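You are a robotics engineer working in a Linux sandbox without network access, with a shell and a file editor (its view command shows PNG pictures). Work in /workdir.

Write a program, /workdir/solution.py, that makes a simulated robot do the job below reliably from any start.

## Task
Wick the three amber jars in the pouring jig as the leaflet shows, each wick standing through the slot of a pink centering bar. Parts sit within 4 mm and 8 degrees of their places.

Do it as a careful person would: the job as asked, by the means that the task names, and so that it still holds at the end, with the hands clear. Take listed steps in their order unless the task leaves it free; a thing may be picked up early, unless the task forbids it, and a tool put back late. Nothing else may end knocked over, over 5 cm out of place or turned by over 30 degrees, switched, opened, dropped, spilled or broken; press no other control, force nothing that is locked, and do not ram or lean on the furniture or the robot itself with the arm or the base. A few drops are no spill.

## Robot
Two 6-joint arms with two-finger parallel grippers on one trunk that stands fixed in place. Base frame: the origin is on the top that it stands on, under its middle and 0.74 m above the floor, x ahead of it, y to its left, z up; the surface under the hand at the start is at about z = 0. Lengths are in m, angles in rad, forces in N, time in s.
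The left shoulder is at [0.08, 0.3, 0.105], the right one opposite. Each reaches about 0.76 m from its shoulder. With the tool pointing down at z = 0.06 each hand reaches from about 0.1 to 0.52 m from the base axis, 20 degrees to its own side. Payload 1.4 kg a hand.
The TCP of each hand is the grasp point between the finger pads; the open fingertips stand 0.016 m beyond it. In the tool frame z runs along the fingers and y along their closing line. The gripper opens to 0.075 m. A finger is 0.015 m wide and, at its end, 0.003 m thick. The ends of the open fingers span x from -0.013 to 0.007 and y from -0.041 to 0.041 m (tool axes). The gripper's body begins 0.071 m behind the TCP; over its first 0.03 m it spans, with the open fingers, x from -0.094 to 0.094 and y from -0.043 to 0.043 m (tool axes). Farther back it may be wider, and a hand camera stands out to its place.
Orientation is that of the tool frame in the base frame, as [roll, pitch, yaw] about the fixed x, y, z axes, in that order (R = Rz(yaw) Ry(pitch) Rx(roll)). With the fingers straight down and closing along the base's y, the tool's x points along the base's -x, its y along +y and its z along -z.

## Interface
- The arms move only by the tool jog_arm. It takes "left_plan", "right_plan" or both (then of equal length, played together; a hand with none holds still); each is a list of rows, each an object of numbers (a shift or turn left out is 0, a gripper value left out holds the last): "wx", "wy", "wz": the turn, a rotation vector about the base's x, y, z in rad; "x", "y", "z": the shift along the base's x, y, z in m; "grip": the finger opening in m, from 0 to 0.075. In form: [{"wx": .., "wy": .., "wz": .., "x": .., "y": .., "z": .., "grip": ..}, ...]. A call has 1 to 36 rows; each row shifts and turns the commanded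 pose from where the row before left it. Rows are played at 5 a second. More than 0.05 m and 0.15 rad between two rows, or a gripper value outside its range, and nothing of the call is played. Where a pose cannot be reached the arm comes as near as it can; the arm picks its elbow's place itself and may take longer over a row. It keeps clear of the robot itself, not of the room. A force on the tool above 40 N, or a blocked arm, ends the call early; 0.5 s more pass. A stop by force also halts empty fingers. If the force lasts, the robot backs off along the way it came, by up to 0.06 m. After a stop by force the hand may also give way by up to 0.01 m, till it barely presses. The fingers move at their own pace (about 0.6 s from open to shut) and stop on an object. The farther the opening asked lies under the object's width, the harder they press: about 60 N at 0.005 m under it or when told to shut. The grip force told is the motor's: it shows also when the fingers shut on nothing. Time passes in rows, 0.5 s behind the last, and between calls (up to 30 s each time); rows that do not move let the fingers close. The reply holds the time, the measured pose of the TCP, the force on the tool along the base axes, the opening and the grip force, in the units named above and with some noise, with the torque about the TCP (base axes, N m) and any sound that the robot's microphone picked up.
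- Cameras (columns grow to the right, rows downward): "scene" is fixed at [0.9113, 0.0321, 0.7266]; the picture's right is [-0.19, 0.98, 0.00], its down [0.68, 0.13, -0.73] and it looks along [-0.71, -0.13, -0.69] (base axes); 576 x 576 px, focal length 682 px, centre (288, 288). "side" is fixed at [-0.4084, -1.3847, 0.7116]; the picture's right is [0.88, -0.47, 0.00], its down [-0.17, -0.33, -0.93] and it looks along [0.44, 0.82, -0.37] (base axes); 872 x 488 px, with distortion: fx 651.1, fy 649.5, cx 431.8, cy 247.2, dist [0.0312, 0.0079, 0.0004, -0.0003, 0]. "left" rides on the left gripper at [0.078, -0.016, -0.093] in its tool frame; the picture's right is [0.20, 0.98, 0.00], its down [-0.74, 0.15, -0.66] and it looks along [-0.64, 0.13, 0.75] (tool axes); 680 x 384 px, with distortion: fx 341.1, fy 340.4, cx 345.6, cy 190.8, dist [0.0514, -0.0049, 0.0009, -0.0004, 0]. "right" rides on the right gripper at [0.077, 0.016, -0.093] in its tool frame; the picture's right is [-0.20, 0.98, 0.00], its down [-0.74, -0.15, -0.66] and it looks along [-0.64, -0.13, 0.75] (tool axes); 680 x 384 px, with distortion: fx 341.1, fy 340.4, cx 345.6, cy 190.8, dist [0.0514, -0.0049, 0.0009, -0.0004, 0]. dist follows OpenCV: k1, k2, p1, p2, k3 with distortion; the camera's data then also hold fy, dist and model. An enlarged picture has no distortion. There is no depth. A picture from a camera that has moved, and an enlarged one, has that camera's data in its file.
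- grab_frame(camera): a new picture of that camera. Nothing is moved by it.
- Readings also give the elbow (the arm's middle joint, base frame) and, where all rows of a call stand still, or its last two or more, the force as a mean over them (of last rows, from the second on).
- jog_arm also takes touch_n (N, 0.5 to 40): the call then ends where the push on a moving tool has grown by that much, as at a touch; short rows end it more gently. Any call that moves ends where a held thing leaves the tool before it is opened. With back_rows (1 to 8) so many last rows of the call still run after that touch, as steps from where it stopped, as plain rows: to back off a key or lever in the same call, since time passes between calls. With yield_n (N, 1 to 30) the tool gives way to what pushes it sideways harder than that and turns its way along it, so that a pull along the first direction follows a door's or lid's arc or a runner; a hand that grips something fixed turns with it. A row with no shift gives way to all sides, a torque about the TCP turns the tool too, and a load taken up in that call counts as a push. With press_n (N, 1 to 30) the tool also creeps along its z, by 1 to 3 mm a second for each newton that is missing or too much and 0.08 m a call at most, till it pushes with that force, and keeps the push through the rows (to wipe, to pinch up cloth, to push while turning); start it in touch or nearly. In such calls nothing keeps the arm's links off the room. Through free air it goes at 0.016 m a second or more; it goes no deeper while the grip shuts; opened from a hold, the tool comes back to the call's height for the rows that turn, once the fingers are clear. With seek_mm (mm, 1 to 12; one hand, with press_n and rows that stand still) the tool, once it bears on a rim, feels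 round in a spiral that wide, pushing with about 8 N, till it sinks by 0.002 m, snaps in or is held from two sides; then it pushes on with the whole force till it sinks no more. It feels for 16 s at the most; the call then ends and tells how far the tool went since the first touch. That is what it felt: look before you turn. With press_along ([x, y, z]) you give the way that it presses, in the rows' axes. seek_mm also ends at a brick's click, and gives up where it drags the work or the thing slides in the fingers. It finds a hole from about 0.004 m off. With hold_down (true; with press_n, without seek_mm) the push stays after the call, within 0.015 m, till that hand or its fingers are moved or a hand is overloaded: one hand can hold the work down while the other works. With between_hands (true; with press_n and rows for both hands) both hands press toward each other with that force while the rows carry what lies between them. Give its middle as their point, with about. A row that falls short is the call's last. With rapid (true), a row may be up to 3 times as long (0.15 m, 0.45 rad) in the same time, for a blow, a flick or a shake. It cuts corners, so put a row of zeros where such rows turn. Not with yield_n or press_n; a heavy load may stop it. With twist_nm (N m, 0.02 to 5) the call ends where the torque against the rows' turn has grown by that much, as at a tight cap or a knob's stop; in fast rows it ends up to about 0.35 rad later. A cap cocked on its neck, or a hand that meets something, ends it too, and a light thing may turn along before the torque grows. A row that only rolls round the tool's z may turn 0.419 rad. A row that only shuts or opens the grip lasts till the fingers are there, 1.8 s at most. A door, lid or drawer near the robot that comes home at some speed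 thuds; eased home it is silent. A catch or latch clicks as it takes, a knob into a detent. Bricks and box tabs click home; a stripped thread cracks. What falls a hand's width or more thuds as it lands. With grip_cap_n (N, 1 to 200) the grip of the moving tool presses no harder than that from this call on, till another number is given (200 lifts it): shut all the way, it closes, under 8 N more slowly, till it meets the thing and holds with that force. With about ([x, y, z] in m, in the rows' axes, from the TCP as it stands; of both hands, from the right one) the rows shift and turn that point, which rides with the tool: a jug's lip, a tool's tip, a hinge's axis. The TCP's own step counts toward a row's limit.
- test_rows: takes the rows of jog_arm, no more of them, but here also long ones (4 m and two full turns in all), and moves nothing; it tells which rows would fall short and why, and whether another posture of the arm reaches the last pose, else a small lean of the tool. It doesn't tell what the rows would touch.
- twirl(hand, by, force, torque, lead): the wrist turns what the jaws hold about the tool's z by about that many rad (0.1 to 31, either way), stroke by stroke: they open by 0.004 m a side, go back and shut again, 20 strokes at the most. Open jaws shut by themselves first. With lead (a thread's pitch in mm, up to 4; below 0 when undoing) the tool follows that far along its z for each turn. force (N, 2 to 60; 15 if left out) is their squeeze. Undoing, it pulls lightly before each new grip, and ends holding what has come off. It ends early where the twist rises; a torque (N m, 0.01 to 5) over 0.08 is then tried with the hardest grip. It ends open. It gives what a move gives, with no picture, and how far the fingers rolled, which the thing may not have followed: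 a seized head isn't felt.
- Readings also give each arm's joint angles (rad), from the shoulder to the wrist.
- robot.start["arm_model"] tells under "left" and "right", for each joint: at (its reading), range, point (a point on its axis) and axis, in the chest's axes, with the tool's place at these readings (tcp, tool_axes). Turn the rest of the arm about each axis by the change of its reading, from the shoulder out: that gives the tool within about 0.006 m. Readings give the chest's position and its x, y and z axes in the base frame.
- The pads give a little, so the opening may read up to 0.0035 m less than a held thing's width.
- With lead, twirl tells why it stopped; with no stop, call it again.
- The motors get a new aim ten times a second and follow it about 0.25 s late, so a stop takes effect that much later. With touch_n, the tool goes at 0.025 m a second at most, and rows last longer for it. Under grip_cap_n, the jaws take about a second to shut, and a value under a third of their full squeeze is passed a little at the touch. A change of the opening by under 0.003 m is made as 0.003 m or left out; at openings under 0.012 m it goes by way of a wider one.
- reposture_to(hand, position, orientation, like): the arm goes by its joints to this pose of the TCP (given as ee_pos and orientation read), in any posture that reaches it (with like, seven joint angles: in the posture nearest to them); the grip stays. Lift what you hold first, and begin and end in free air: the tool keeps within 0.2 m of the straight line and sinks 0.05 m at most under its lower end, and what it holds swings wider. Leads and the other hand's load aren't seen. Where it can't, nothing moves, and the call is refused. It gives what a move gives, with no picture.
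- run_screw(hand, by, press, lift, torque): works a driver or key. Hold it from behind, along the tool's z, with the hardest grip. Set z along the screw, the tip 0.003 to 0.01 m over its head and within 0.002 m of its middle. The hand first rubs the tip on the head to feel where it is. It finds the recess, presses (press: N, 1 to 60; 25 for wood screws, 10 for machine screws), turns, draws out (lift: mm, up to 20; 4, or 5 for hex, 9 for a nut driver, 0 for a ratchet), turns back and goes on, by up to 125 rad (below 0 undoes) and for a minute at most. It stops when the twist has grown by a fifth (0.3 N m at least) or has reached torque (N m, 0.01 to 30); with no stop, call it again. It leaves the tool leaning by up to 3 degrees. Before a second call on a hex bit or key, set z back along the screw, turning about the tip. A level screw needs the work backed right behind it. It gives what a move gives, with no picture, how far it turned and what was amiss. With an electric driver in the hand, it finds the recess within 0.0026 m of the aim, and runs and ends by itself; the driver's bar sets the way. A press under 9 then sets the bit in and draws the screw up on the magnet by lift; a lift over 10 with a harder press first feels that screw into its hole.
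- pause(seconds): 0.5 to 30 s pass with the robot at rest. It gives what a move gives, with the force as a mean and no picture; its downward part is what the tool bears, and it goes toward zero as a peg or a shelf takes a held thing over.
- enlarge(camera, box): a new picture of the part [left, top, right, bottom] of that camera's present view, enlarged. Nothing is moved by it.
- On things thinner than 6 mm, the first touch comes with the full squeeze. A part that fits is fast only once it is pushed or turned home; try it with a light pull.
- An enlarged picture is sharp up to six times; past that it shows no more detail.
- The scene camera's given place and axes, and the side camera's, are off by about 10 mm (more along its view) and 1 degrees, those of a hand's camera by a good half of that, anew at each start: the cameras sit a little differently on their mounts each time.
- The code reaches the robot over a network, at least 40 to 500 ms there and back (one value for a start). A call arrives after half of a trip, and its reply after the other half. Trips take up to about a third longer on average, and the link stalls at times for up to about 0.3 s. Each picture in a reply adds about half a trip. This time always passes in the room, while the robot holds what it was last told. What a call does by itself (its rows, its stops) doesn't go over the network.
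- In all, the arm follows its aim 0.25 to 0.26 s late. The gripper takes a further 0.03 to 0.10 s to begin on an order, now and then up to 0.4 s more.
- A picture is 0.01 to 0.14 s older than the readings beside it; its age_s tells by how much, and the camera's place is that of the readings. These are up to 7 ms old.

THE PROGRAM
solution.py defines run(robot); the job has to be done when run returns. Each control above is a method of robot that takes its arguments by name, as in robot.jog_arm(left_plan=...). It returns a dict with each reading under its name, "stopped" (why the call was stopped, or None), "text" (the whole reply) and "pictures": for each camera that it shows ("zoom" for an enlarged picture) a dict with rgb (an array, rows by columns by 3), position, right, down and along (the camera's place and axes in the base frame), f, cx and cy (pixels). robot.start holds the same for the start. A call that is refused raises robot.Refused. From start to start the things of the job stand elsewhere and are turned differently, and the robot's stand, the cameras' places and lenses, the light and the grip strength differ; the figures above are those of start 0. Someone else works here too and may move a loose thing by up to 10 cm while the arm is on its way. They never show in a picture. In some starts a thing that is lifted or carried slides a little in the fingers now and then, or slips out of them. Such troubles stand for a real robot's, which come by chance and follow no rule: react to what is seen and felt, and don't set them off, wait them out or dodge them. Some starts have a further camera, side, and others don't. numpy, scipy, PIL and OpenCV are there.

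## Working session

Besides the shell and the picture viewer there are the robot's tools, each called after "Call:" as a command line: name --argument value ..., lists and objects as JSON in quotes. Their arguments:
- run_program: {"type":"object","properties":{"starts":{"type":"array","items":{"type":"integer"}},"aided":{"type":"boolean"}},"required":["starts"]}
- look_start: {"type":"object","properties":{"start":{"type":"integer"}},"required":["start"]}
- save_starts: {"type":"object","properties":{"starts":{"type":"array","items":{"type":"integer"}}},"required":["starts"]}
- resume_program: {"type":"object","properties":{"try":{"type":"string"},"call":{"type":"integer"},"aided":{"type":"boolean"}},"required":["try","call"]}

Start 0 reads:
t: 0.0
left_ee_pos: [0.3995, 0.2976, 0.1218]
left_orientation: [-3.136, 0.007, -3.136]
left_contact_force: [0.1, -0.2, 0.0]
left_torque: [0.0, -0.02, 0.0]
left_finger_gap: 0.075
left_finger_force: 0.0
left_joint angles: [0.005, 0.431, 0.0, 1.311, 1.393, 1.566, 0.009]
left_elbow: [0.1899, 0.2989, 0.345]
right_ee_pos: [0.3984, -0.2977, 0.131]
right_orientation: [3.138, 0.004, 3.136]
right_contact_force: [-0.4, -0.7, -0.4]
right_torque: [0.03, -0.02, 0.03]
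right_finger_gap: 0.075
right_finger_force: 0.1
right_joint angles: [0.003, 0.433, 0.0, 1.271, 1.435, 1.567, 0.009]
right_elbow: [0.1909, -0.2989, 0.3451]
chest position: [-0.0001, -0.0, 0.105]
chest axes: [[1.0, 0.0, 0.0], [0.0, 1.0, 0.0], [0.0, 0.0, 1.0]]
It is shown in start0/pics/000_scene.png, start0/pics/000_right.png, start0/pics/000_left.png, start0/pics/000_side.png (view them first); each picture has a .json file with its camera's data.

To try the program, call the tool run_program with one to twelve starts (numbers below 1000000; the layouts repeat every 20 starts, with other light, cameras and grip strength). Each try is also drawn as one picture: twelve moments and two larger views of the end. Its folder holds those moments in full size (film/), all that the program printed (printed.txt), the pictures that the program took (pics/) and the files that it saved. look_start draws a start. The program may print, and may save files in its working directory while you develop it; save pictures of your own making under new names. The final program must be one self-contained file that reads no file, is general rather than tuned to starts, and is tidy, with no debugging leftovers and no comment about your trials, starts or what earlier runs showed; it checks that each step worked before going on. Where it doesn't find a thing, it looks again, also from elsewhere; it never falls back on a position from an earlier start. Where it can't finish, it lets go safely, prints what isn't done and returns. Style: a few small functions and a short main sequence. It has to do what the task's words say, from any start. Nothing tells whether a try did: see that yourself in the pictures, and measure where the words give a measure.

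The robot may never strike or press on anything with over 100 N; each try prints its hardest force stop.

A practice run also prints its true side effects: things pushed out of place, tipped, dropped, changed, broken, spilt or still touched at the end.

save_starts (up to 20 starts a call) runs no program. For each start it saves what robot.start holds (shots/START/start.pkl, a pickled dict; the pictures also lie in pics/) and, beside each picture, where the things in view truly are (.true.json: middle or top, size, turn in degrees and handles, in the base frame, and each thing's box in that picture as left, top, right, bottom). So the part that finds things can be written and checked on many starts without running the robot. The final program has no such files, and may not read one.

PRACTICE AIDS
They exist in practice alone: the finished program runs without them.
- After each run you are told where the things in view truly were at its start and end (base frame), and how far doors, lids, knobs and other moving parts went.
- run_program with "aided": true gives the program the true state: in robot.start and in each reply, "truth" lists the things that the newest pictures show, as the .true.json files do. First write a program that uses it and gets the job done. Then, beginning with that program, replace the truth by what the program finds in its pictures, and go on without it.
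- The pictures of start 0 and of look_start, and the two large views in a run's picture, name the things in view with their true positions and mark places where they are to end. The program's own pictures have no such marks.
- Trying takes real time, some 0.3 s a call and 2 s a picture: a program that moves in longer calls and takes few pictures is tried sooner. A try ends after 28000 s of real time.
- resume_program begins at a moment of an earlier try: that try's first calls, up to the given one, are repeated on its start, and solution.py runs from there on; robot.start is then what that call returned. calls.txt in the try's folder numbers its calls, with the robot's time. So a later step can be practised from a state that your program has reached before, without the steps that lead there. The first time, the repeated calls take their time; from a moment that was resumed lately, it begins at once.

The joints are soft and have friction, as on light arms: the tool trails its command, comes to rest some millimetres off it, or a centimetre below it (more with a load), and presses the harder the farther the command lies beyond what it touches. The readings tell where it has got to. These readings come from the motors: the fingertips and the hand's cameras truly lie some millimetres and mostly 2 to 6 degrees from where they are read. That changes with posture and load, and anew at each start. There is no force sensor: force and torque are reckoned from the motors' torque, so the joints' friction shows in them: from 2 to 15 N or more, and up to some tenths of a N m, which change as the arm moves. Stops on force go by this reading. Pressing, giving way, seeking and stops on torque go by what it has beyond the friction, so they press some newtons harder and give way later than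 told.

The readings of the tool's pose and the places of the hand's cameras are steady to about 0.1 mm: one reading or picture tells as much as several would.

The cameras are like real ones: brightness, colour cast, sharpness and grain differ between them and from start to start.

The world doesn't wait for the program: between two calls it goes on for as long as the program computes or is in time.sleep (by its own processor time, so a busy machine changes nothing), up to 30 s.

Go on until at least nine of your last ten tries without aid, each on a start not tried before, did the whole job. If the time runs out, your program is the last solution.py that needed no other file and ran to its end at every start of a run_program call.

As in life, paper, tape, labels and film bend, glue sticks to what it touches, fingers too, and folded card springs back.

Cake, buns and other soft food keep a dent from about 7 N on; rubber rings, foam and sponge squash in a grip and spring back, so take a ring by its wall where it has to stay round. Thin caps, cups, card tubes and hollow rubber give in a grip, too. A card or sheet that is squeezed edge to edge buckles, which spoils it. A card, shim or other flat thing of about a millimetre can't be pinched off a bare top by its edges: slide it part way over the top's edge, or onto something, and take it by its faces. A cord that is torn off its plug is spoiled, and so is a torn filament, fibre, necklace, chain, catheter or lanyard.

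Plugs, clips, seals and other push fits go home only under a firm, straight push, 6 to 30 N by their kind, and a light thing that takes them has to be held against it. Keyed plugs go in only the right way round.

```bash
cd /workdir; ls -laR . | head -60; nproc; free -g; python3 -c "import numpy, scipy, cv2, PIL; print(numpy.__version__, scipy.__version__, cv2.__version__, PIL.__version__)"; python3 --version
```

```text
.:
total 16
drwxr-xr-x  4 agent agent 4096 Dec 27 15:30 .
drwxr-xr-x 22 root  root  4096 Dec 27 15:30 ..
drwxr-xr-x  2 agent agent 4096 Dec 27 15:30 pics
drwxr-xr-x  3 agent agent 4096 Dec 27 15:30 start0

./pics:
total 8
drwxr-xr-x 2 agent agent 4096 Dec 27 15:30 .
drwxr-xr-x 4 agent agent 4096 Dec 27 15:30 ..

./start0:
total 12
drwxr-xr-x 3 agent agent 4096 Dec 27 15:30 .
drwxr-xr-x 4 agent agent 4096 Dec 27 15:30 ..
drwxr-xr-x 2 agent agent 4096 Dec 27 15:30 pics

./start0/pics:
total 1912
drwxr-xr-x 2 agent agent   4096 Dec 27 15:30 .
drwxr-xr-x 3 agent agent   4096 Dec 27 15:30 ..
-rw-r--r-- 1 agent agent    277 Jan  1  1970 000_left.json
-rw-r--r-- 1 agent agent 297548 Jan  1  1970 000_left.png
-rw-r--r-- 1 agent agent    279 Jan  1  1970 000_right.json
-rw-r--r-- 1 agent agent 383852 Jan  1  1970 000_right.png
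-rw-r--r-- 1 agent agent    197 Jan  1  1970 000_scene.json
-rw-r--r-- 1 agent agent 492141 Jan  1  1970 000_scene.png
-rw-r--r-- 1 agent agent    278 Jan  1  1970 000_side.json
-rw-r--r-- 1 agent agent 751522 Jan  1  1970 000_side.png
2
               total        used        free      shared  buff/cache   available
Mem:               3           0           3           0           0           3
Swap:              0           0           0
2.3.5 1.16.1 4.12.0 12.3.0
Python 3.13.15
```

View /workdir/start0/pics/000_scene.png

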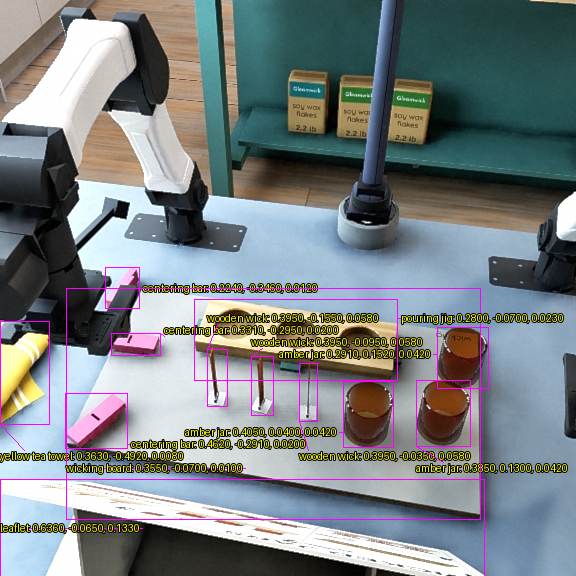

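View /workdir/start0/pics/000_right.png

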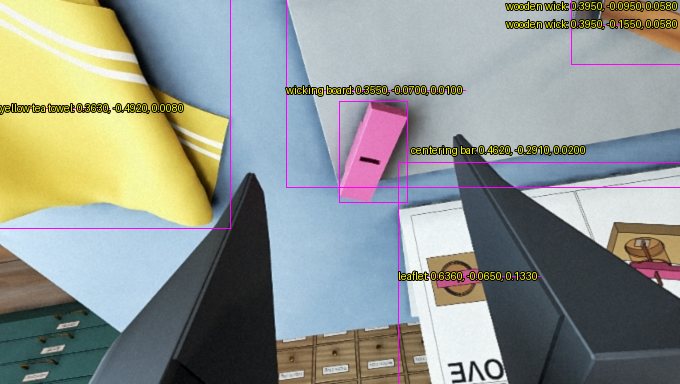

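View /workdir/start0/pics/000_left.png

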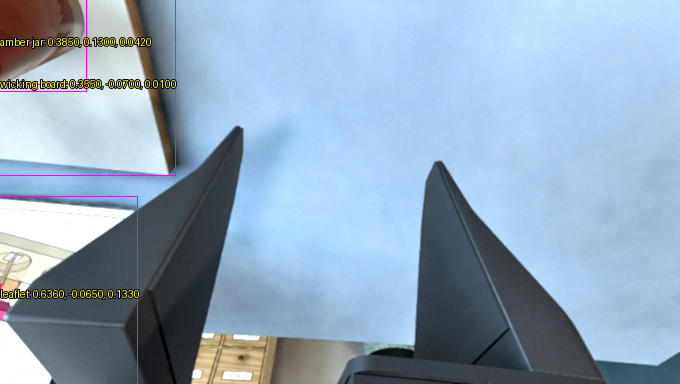

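View /workdir/start0/pics/000_side.png

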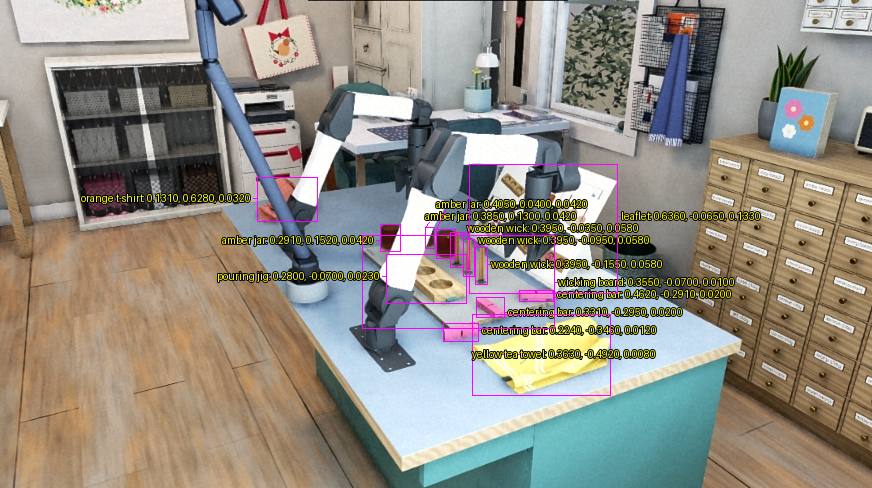

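Call:
save_starts --starts '[0,1,2,3,4,5,6,7,8,9,10,11,12,13,14,15,16,17,18,19]'

```text
shots/0: start.pkl, pics/000_scene.true.json, pics/000_right.true.json, pics/000_left.true.json, pics/000_side.true.json
shots/1: start.pkl, pics/000_scene.true.json, pics/000_right.true.json, pics/000_left.true.json, pics/000_side.true.json
shots/2: start.pkl, pics/000_scene.true.json, pics/000_right.true.json, pics/000_left.true.json, pics/000_side.true.json
shots/3: start.pkl, pics/000_scene.true.json, pics/000_right.true.json, pics/000_left.true.json, pics/000_side.true.json
shots/4: start.pkl, pics/000_scene.true.json, pics/000_right.true.json, pics/000_left.true.json, pics/000_side.true.json
shots/5: start.pkl, pics/000_scene.true.json, pics/000_right.true.json, pics/000_left.true.json, pics/000_side.true.json
shots/6: start.pkl, pics/000_scene.true.json, pics/000_right.true.json, pics/000_left.true.json, pics/000_side.true.json
shots/7: start.pkl, pics/000_scene.true.json, pics/000_right.true.json, pics/000_left.true.json, pics/000_side.true.json
shots/8: start.pkl, pics/000_scene.true.json, pics/000_right.true.json, pics/000_left.true.json, pics/000_side.true.json
shots/9: start.pkl, pics/000_scene.true.json, pics/000_right.true.json, pics/000_left.true.json, pics/000_side.true.json
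shots/10: start.pkl, pics/000_scene.true.json, pics/000_right.true.json, pics/000_left.true.json, pics/000_side.true.json
shots/11: start.pkl, pics/000_scene.true.json, pics/000_right.true.json, pics/000_left.true.json, pics/000_side.true.json
shots/12: start.pkl, pics/000_scene.true.json, pics/000_right.true.json, pics/000_left.true.json, pics/000_side.true.json
shots/13: start.pkl, pics/000_scene.true.json, pics/000_right.true.json, pics/000_left.true.json, pics/000_side.true.json
shots/14: start.pkl, pics/000_scene.true.json, pics/000_right.true.json, pics/000_left.true.json, pics/000_side.true.json
shots/15: start.pkl, pics/000_scene.true.json, pics/000_right.true.json, pics/000_left.true.json, pics/000_side.true.json
shots/16: start.pkl, pics/000_scene.true.json, pics/000_right.true.json, pics/000_left.true.json, pics/000_side.true.json
shots/17: start.pkl, pics/000_scene.true.json, pics/000_right.true.json, pics/000_left.true.json, pics/000_side.true.json
shots/18: start.pkl, pics/000_scene.true.json, pics/000_right.true.json, pics/000_left.true.json, pics/000_side.true.json
shots/19: start.pkl, pics/000_scene.true.json, pics/000_right.true.json, pics/000_left.true.json, pics/000_side.true.json
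```

```bash
cd /workdir; cat start0/pics/*.json; ls -R shots | head -40
```

```text
{"position": [0.3208, 0.2822, 0.2149], "right": [-0.208, 0.9781, -0.0063], "down": [0.7334, 0.1602, 0.6607], "along": [0.6472, 0.1328, -0.7507], "f": 341.1, "cx": 345.6, "cy": 190.8, "fy": 340.4, "dist": [0.0514, -0.0049, 0.0009, -0.0004, 0], "model": "radial", "age_s": 0.051}{"position": [0.3207, -0.2816, 0.2245], "right": [0.2076, 0.9782, 0.0042], "down": [0.7361, -0.1591, 0.6579], "along": [0.6442, -0.1335, -0.7531], "f": 341.1, "cx": 345.6, "cy": 190.8, "fy": 340.4, "dist": [0.0514, -0.0049, 0.0009, -0.0004, 0], "model": "radial", "age_s": 0.039}{"position": [0.9113, 0.0321, 0.7266], "right": [-0.1854, 0.9827, 0.0], "down": [0.6757, 0.1275, -0.726], "along": [-0.7135, -0.1346, -0.6877], "f": 682.4, "cx": 288.0, "cy": 288.0, "age_s": 0.055}{"position": [-0.4084, -1.3847, 0.7116], "right": [0.8835, -0.4685, 0.0], "down": [-0.1737, -0.3275, -0.9288], "along": [0.4351, 0.8205, -0.3707], "f": 651.1, "cx": 431.8, "cy": 247.2, "fy": 649.5, "dist": [0.0312, 0.0079, 0.0004, -0.0003, 0], "model": "radial", "age_s": 0.026}shots:
0
1
10
11
12
13
14
15
16
17
18
19
2
3
4
5
6
7
8
9

shots/0:
pics
start.pkl

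shots/0/pics:
000_left.json
000_left.png
000_left.true.json
000_right.json
000_right.png
000_right.true.json
000_scene.json
000_scene.png
000_scene.true.json
000_side.json
000_side.png
000_side.true.json
```

```bash
cd /workdir; cat shots/0/pics/000_scene.true.json; echo; python3 -c "
import pickle
s=pickle.load(open('shots/0/start.pkl','rb'))
for k,v in s.items():
    if k=='pictures':
        for c,p in v.items(): print(c,{a:(b.shape if a=='rgb' else b) for a,b in p.items()})
    else: print(k,v)
"
```

```text
{"time_s": 0.0, "things": [{"name": "amber jar", "centre": [0.291, 0.152, 0.042], "size": [0.056, 0.056, 0.06], "yaw": -158.0, "tilt": 0, "foot_top_z": [0.012, 0.072], "box": [437, 327, 488, 388]}, {"name": "wooden wick", "centre": [0.395, -0.035, 0.058], "size": [0.022, 0.022, 0.092], "yaw": -82.0, "tilt": 0, "foot_top_z": [0.012, 0.104], "box": [299, 363, 317, 421]}, {"name": "centering bar", "centre": [0.224, -0.346, 0.012], "size": [0.076, 0.024, 0.016], "yaw": -9.0, "tilt": 90, "foot_top_z": [0.0, 0.024], "box": [105, 267, 139, 308]}, {"name": "amber jar", "centre": [0.385, 0.13, 0.042], "size": [0.056, 0.056, 0.06], "yaw": -90.0, "tilt": 0, "foot_top_z": [0.012, 0.072], "box": [416, 380, 470, 446]}, {"name": "wooden wick", "centre": [0.395, -0.095, 0.058], "size": [0.022, 0.022, 0.092], "yaw": -100.0, "tilt": 0, "foot_top_z": [0.012, 0.104], "box": [251, 356, 273, 415]}, {"name": "centering bar", "centre": [0.331, -0.295, 0.02], "size": [0.076, 0.024, 0.016], "yaw": -88.0, "tilt": 0, "foot_top_z": [0.012, 0.028], "box": [111, 333, 160, 355]}, {"name": "amber jar", "centre": [0.405, 0.04, 0.042], "size": [0.056, 0.056, 0.06], "yaw": -90.0, "tilt": 0, "foot_top_z": [0.012, 0.072], "box": [343, 381, 393, 447]}, {"name": "wooden wick", "centre": [0.395, -0.155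, 0.058], "size": [0.022, 0.022, 0.092], "yaw": -87.0, "tilt": 0, "foot_top_z": [0.012, 0.104], "box": [207, 349, 227, 406]}, {"name": "centering bar", "centre": [0.462, -0.291, 0.02], "size": [0.076, 0.024, 0.016], "yaw": -27.0, "tilt": 0, "foot_top_z": [0.012, 0.028], "box": [65, 393, 127, 448]}, {"name": "yellow tea towel", "centre": [0.363, -0.492, 0.008], "corners": [[0.426, -0.576, 0.005], [0.499, -0.426, 0.022], [0.216, -0.41, 0.014], [0.213, -0.578, 0.001]], "top_z": 0.043, "own_corners": [[0.211, -0.447, 0.001], [0.213, -0.578, 0.001], [0.258, -0.537, 0.006], [0.424, -0.384, 0.001]], "lies_open": 0.35, "box": [0, 321, 49, 424]}, {"name": "wicking board", "centre": [0.355, -0.07, 0.01], "size": [0.5, 0.28, 0.019], "yaw": -90.0, "tilt": 0, "foot_top_z": [0.0, 0.019], "box": [66, 288, 480, 519]}, {"name": "pouring jig", "centre": [0.28, -0.07, 0.023], "size": [0.27, 0.084, 0.022], "yaw": -90.0, "tilt": 0, "foot_top_z": [0.012, 0.034], "box": [194, 299, 397, 380]}, {"name": "leaflet", "centre": [0.636, -0.065, 0.133], "size": [0.42, 0.193, 0.265], "yaw": -91.0, "tilt": 0, "foot_top_z": [0.0, 0.265], "box": [0, 479, 484, 576]}, {"name": "orange t-shirt", "centre": [0.131, 0.628, 0.032], "corners": [[0.248, 0.675, 0.008], [0.175, 0.727, 0.002], [0.031, 0.557, 0.004], [0.08, 0.527, 0.004]], "top_z": 0.111, "own_corners": [[0.135, 0.549, 0.001], [0.127, 0.621, 0.001], [0.229, 0.677, 0.001], [0.054, 0.573, 0.001]], "lies_open": 0.2, "neck": [0.153, 0.712, 0.005]}]}
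stopped None
text t: 0.0
left_ee_pos: [0.3995, 0.2976, 0.1218]
left_orientation: [-3.136, 0.007, -3.136]
left_contact_force: [0.1, -0.2, 0.0]
left_torque: [0.0, -0.02, 0.0]
left_finger_gap: 0.075
left_finger_force: 0.0
left_joint angles: [0.005, 0.431, 0.0, 1.311, 1.393, 1.566, 0.009]
left_elbow: [0.1899, 0.2989, 0.345]
right_ee_pos: [0.3984, -0.2977, 0.131]
right_orientation: [3.138, 0.004, 3.136]
right_contact_force: [-0.4, -0.7, -0.4]
right_torque: [0.03, -0.02, 0.03]
right_finger_gap: 0.075
right_finger_force: 0.1
right_joint angles: [0.003, 0.433, 0.0, 1.271, 1.435, 1.567, 0.009]
right_elbow: [0.1909, -0.2989, 0.3451]
chest position: [-0.0001, -0.0, 0.105]
chest axes: [[1.0, 0.0, 0.0], [0.0, 1.0, 0.0], [0.0, 0.0, 1.0]]
t 0.0
left_ee_pos [0.3995, 0.2976, 0.1218]
left_orientation [-3.136, 0.007, -3.136]
left_contact_force [0.1, -0.2, 0.0]
left_torque [0.0, -0.02, 0.0]
left_finger_gap 0.075
left_finger_force 0.0
left_joint angles [0.005, 0.431, 0.0, 1.311, 1.393, 1.566, 0.009]
left_elbow [0.1899, 0.2989, 0.345]
right_ee_pos [0.3984, -0.2977, 0.131]
right_orientation [3.138, 0.004, 3.136]
right_contact_force [-0.4, -0.7, -0.4]
right_torque [0.03, -0.02, 0.03]
right_finger_gap 0.075
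right_finger_force 0.1
right_joint angles [0.003, 0.433, 0.0, 1.271, 1.435, 1.567, 0.009]
right_elbow [0.1909, -0.2989, 0.3451]
chest position [-0.0001, -0.0, 0.105]
chest axes [[1.0, 0.0, 0.0], [0.0, 1.0, 0.0], [0.0, 0.0, 1.0]]
scene {'position': array([0.9113, 0.0321, 0.7266]), 'right': array([-0.1854,  0.9827,  0.    ]), 'down': array([ 0.6757,  0.1275, -0.726 ]), 'along': array([-0.7135, -0.1346, -0.6877]), 'f': 682.4, 'cx': 288.0, 'cy': 288.0, 'age_s': 0.055, 'rgb': (576, 576, 3)}
right {'position': array([ 0.3207, -0.2816,  0.2245]), 'right': array([0.2076, 0.9782, 0.0042]), 'down': array([ 0.7361, -0.1591,  0.6579]), 'along': array([ 0.6442, -0.1335, -0.7531]), 'f': 341.1, 'cx': 345.6, 'cy': 190.8, 'fy': 340.4, 'dist': array([ 0.0514, -0.0049,  0.0009, -0.0004,  0.    ]), 'model': 'radial', 'age_s': 0.039, 'rgb': (384, 680, 3)}
left {'position': array([0.3208, 0.2822, 0.2149]), 'right': array([-0.208 ,  0.9781, -0.0063]), 'down': array([0.7334, 0.1602, 0.6607]), 'along': array([ 0.6472,  0.1328, -0.7507]), 'f': 341.1, 'cx': 345.6, 'cy': 190.8, 'fy': 340.4, 'dist': array([ 0.0514, -0.0049,  0.0009, -0.0004,  0.    ]), 'model': 'radial', 'age_s': 0.051, 'rgb': (384, 680, 3)}
side {'position': array([-0.4084, -1.3847,  0.7116]), 'right': array([ 0.8835, -0.4685,  0.    ]), 'down': array([-0.1737, -0.3275, -0.9288]), 'along': array([ 0.4351,  0.8205, -0.3707]), 'f': 651.1, 'cx': 431.8, 'cy': 247.2, 'fy': 649.5, 'dist': array([ 0.0312,  0.0079,  0.0004, -0.0003,  0.    ]), 'model': 'radial', 'age_s': 0.026, 'rgb': (488, 872, 3)}
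arm_model {'left': {'at': [0.00454, 0.43057, 0.0, 1.31161, 1.3926, 1.56626, 0.00908], 'range': [[-2.58309, 3.01942], [-1.53589, 2.05949], [0.0, 0.0], [0.03491, 3.05433], [-1.53589, 1.53589], [0.03491, 3.10669], [-2.05949, 2.05949]], 'point': [[0.06, 0.3, -0.0409], [0.08, 0.2999, 0.0], [0.08, 0.2999, 0.0], [0.1902, 0.2994, 0.2399], [0.4418, 0.2983, 0.2573], [0.4818, 0.2981, 0.1836], [0.4426, 0.2981, 0.148]], 'axis': [[0.0, 0.0, -1.0], [0.0045, 1.0, 0.0], [0.0, 0.0, 0.0], [0.0045, 1.0, 0.0], [0.0045, 1.0, 0.0], [1.0, -0.0045, 0.0069], [-0.0069, 0.0045, 1.0]], 'slides': [False, False, False, False, False, False, False], 'tcp': [0.3995, 0.2973, 0.0167], 'tool_axes': [[-1.0, -0.0046, -0.0068], [-0.0046, 1.0, -0.0045], [0.0069, -0.0045, -1.0]]}, 'right': {'at': [0.00384, 0.43354, 0.0, 1.27077, 1.43466, 1.56661, 0.00908], 'range': [[-2.58309, 3.01942], [-1.53589, 2.05949], [0.0, 0.0], [0.03491, 3.05433], [-1.53589, 1.53589], [0.03491, 3.10669], [-2.05949, 2.05949]], 'point': [[0.06, -0.3, -0.0409], [0.08, -0.2999, 0.0], [0.08, -0.2999, 0.0], [0.1909, -0.2995, 0.2396], [0.4417, -0.2985, 0.2665], [0.4814, -0.2984, 0.1926], [0.442, -0.2984, 0.1572]], 'axis': [[0.0, 0.0, 1.0], [-0.0039, 1.0, 0.0], [0.0, 0.0, 0.0], [-0.0039, 1.0, 0.0], [-0.0039, 1.0, 0.0], [-1.0, -0.0039, -0.0028], [0.0028, 0.0042, -1.0]], 'slides': [False, False, False, False, False, False, False], 'tcp': [0.3984, -0.2976, 0.0261], 'tool_axes': [[-1.0, 0.0052, -0.0027], [0.0052, 1.0, 0.0042], [0.0028, 0.0042, -1.0]]}}
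```

```bash
cd /workdir; mkdir -p view; python3 -c "
import pickle, numpy as np, cv2
ims=[]
for i in range(20):
    s=pickle.load(open(f'shots/{i}/start.pkl','rb'))
    im=s['pictures']['scene']['rgb'].copy()
    print(i,im.shape,list(s['pictures']),s['pictures']['scene']['position'],s['pictures']['scene']['f'],s['left_ee_pos'],s['right_ee_pos'])
    cv2.putText(im,str(i),(10,30),0,1,(255,0,0),2)
    ims.append(cv2.resize(im,(576,576)))
for k in range(0,20,6):
    g=ims[k:k+6]
    while len(g)<6: g.append(np.zeros_like(ims[0]))
    cv2.imwrite(f'view/scenes{k}.png',np.vstack([np.hstack(g[:3]),np.hstack(g[3:])])[:,:,::-1])
"
```

```text
0 (576, 576, 3) ['scene', 'right', 'left', 'side'] [0.9113 0.0321 0.7266] 682.4 [0.3995, 0.2976, 0.1218] [0.3984, -0.2977, 0.131]
1 (576, 576, 3) ['scene', 'right', 'left', 'side'] [0.8191 0.3401 0.625 ] 568.2 [0.3983, 0.2975, 0.1337] [0.3993, -0.2979, 0.1306]
2 (576, 576, 3) ['scene', 'right', 'left', 'side'] [ 0.8052 -0.1297  0.8192] 644.8 [0.3995, 0.2971, 0.117] [0.3997, -0.2971, 0.1307]
3 (576, 576, 3) ['scene', 'right', 'left', 'side'] [-0.1099  0.3844  0.8665] 662.2 [0.3976, 0.2971, 0.1328] [0.3983, -0.298, 0.1311]
4 (576, 576, 3) ['scene', 'right', 'left', 'side'] [ 1.0359 -0.1349  1.0662] 791.3 [0.3991, 0.2972, 0.122] [0.3968, -0.2977, 0.1318]
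5 (576, 576, 3) ['scene', 'right', 'left', 'side'] [-0.1082 -0.3307  0.7717] 566.4 [0.3998, 0.2974, 0.1168] [0.3978, -0.2982, 0.1311]
6 (576, 576, 3) ['scene', 'right', 'left', 'side'] [-0.2333  0.4504  0.7244] 714.6 [0.3989, 0.2971, 0.1294] [0.4002, -0.2975, 0.1306]
7 (576, 576, 3) ['scene', 'right', 'left', 'side'] [ 0.9177 -0.1751  0.6587] 671.3 [0.3991, 0.2976, 0.1257] [0.3988, -0.2971, 0.1311]
8 (576, 576, 3) ['scene', 'right', 'left', 'side'] [-0.0297  0.3996  0.8658] 684.2 [0.3986, 0.2975, 0.1319] [0.3989, -0.2973, 0.131]
9 (576, 576, 3) ['scene', 'right', 'left', 'side'] [-0.0759 -0.3962  0.8018] 583.6 [0.3998, 0.297, 0.1105] [0.3988, -0.2977, 0.1308]
10 (576, 576, 3) ['scene', 'right', 'left', 'side'] [ 0.8581 -0.1458  0.6834] 603.7 [0.3997, 0.2976, 0.1155] [0.3989, -0.2978, 0.1308]
11 (576, 576, 3) ['scene', 'right', 'left', 'side'] [ 0.6838 -0.2018  0.8397] 615.9 [0.3983, 0.2972, 0.1311] [0.3997, -0.2971, 0.1308]
12 (576, 576, 3) ['scene', 'right', 'left', 'side'] [ 0.9592 -0.0256  0.5851] 632.4 [0.399, 0.2973, 0.129] [0.3987, -0.2977, 0.131]
13 (576, 576, 3) ['scene', 'right', 'left', 'side'] [ 0.891  -0.0165  0.7062] 673.8 [0.3996, 0.2974, 0.1221] [0.3989, -0.2974, 0.1312]
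14 (576, 576, 3) ['scene', 'right', 'left', 'side'] [0.6924 0.1826 0.8489] 616.2 [0.3991, 0.2974, 0.1238] [0.3991, -0.2977, 0.1312]
15 (576, 576, 3) ['scene', 'right', 'left', 'side'] [ 0.7315 -0.1203  0.8348] 631.8 [0.3993, 0.2969, 0.1178] [0.3986, -0.2972, 0.1312]
16 (576, 576, 3) ['scene', 'right', 'left', 'side'] [0.9332 0.0568 0.6297] 656.8 [0.3984, 0.2974, 0.1315] [0.3974, -0.2975, 0.1298]
17 (576, 576, 3) ['scene', 'right', 'left', 'side'] [ 0.772  -0.2736  0.7399] 622.8 [0.3972, 0.2971, 0.1328] [0.3975, -0.2975, 0.1312]
18 (576, 576, 3) ['scene', 'right', 'left', 'side'] [-0.1112  0.4099  0.7665] 736.0 [0.3993, 0.2973, 0.1234] [0.3971, -0.2975, 0.1312]
19 (576, 576, 3) ['scene', 'right', 'left', 'side'] [-0.2038 -0.3919  0.7757] 627.9 [0.3993, 0.2972, 0.1167] [0.3989, -0.2982, 0.1312]
```

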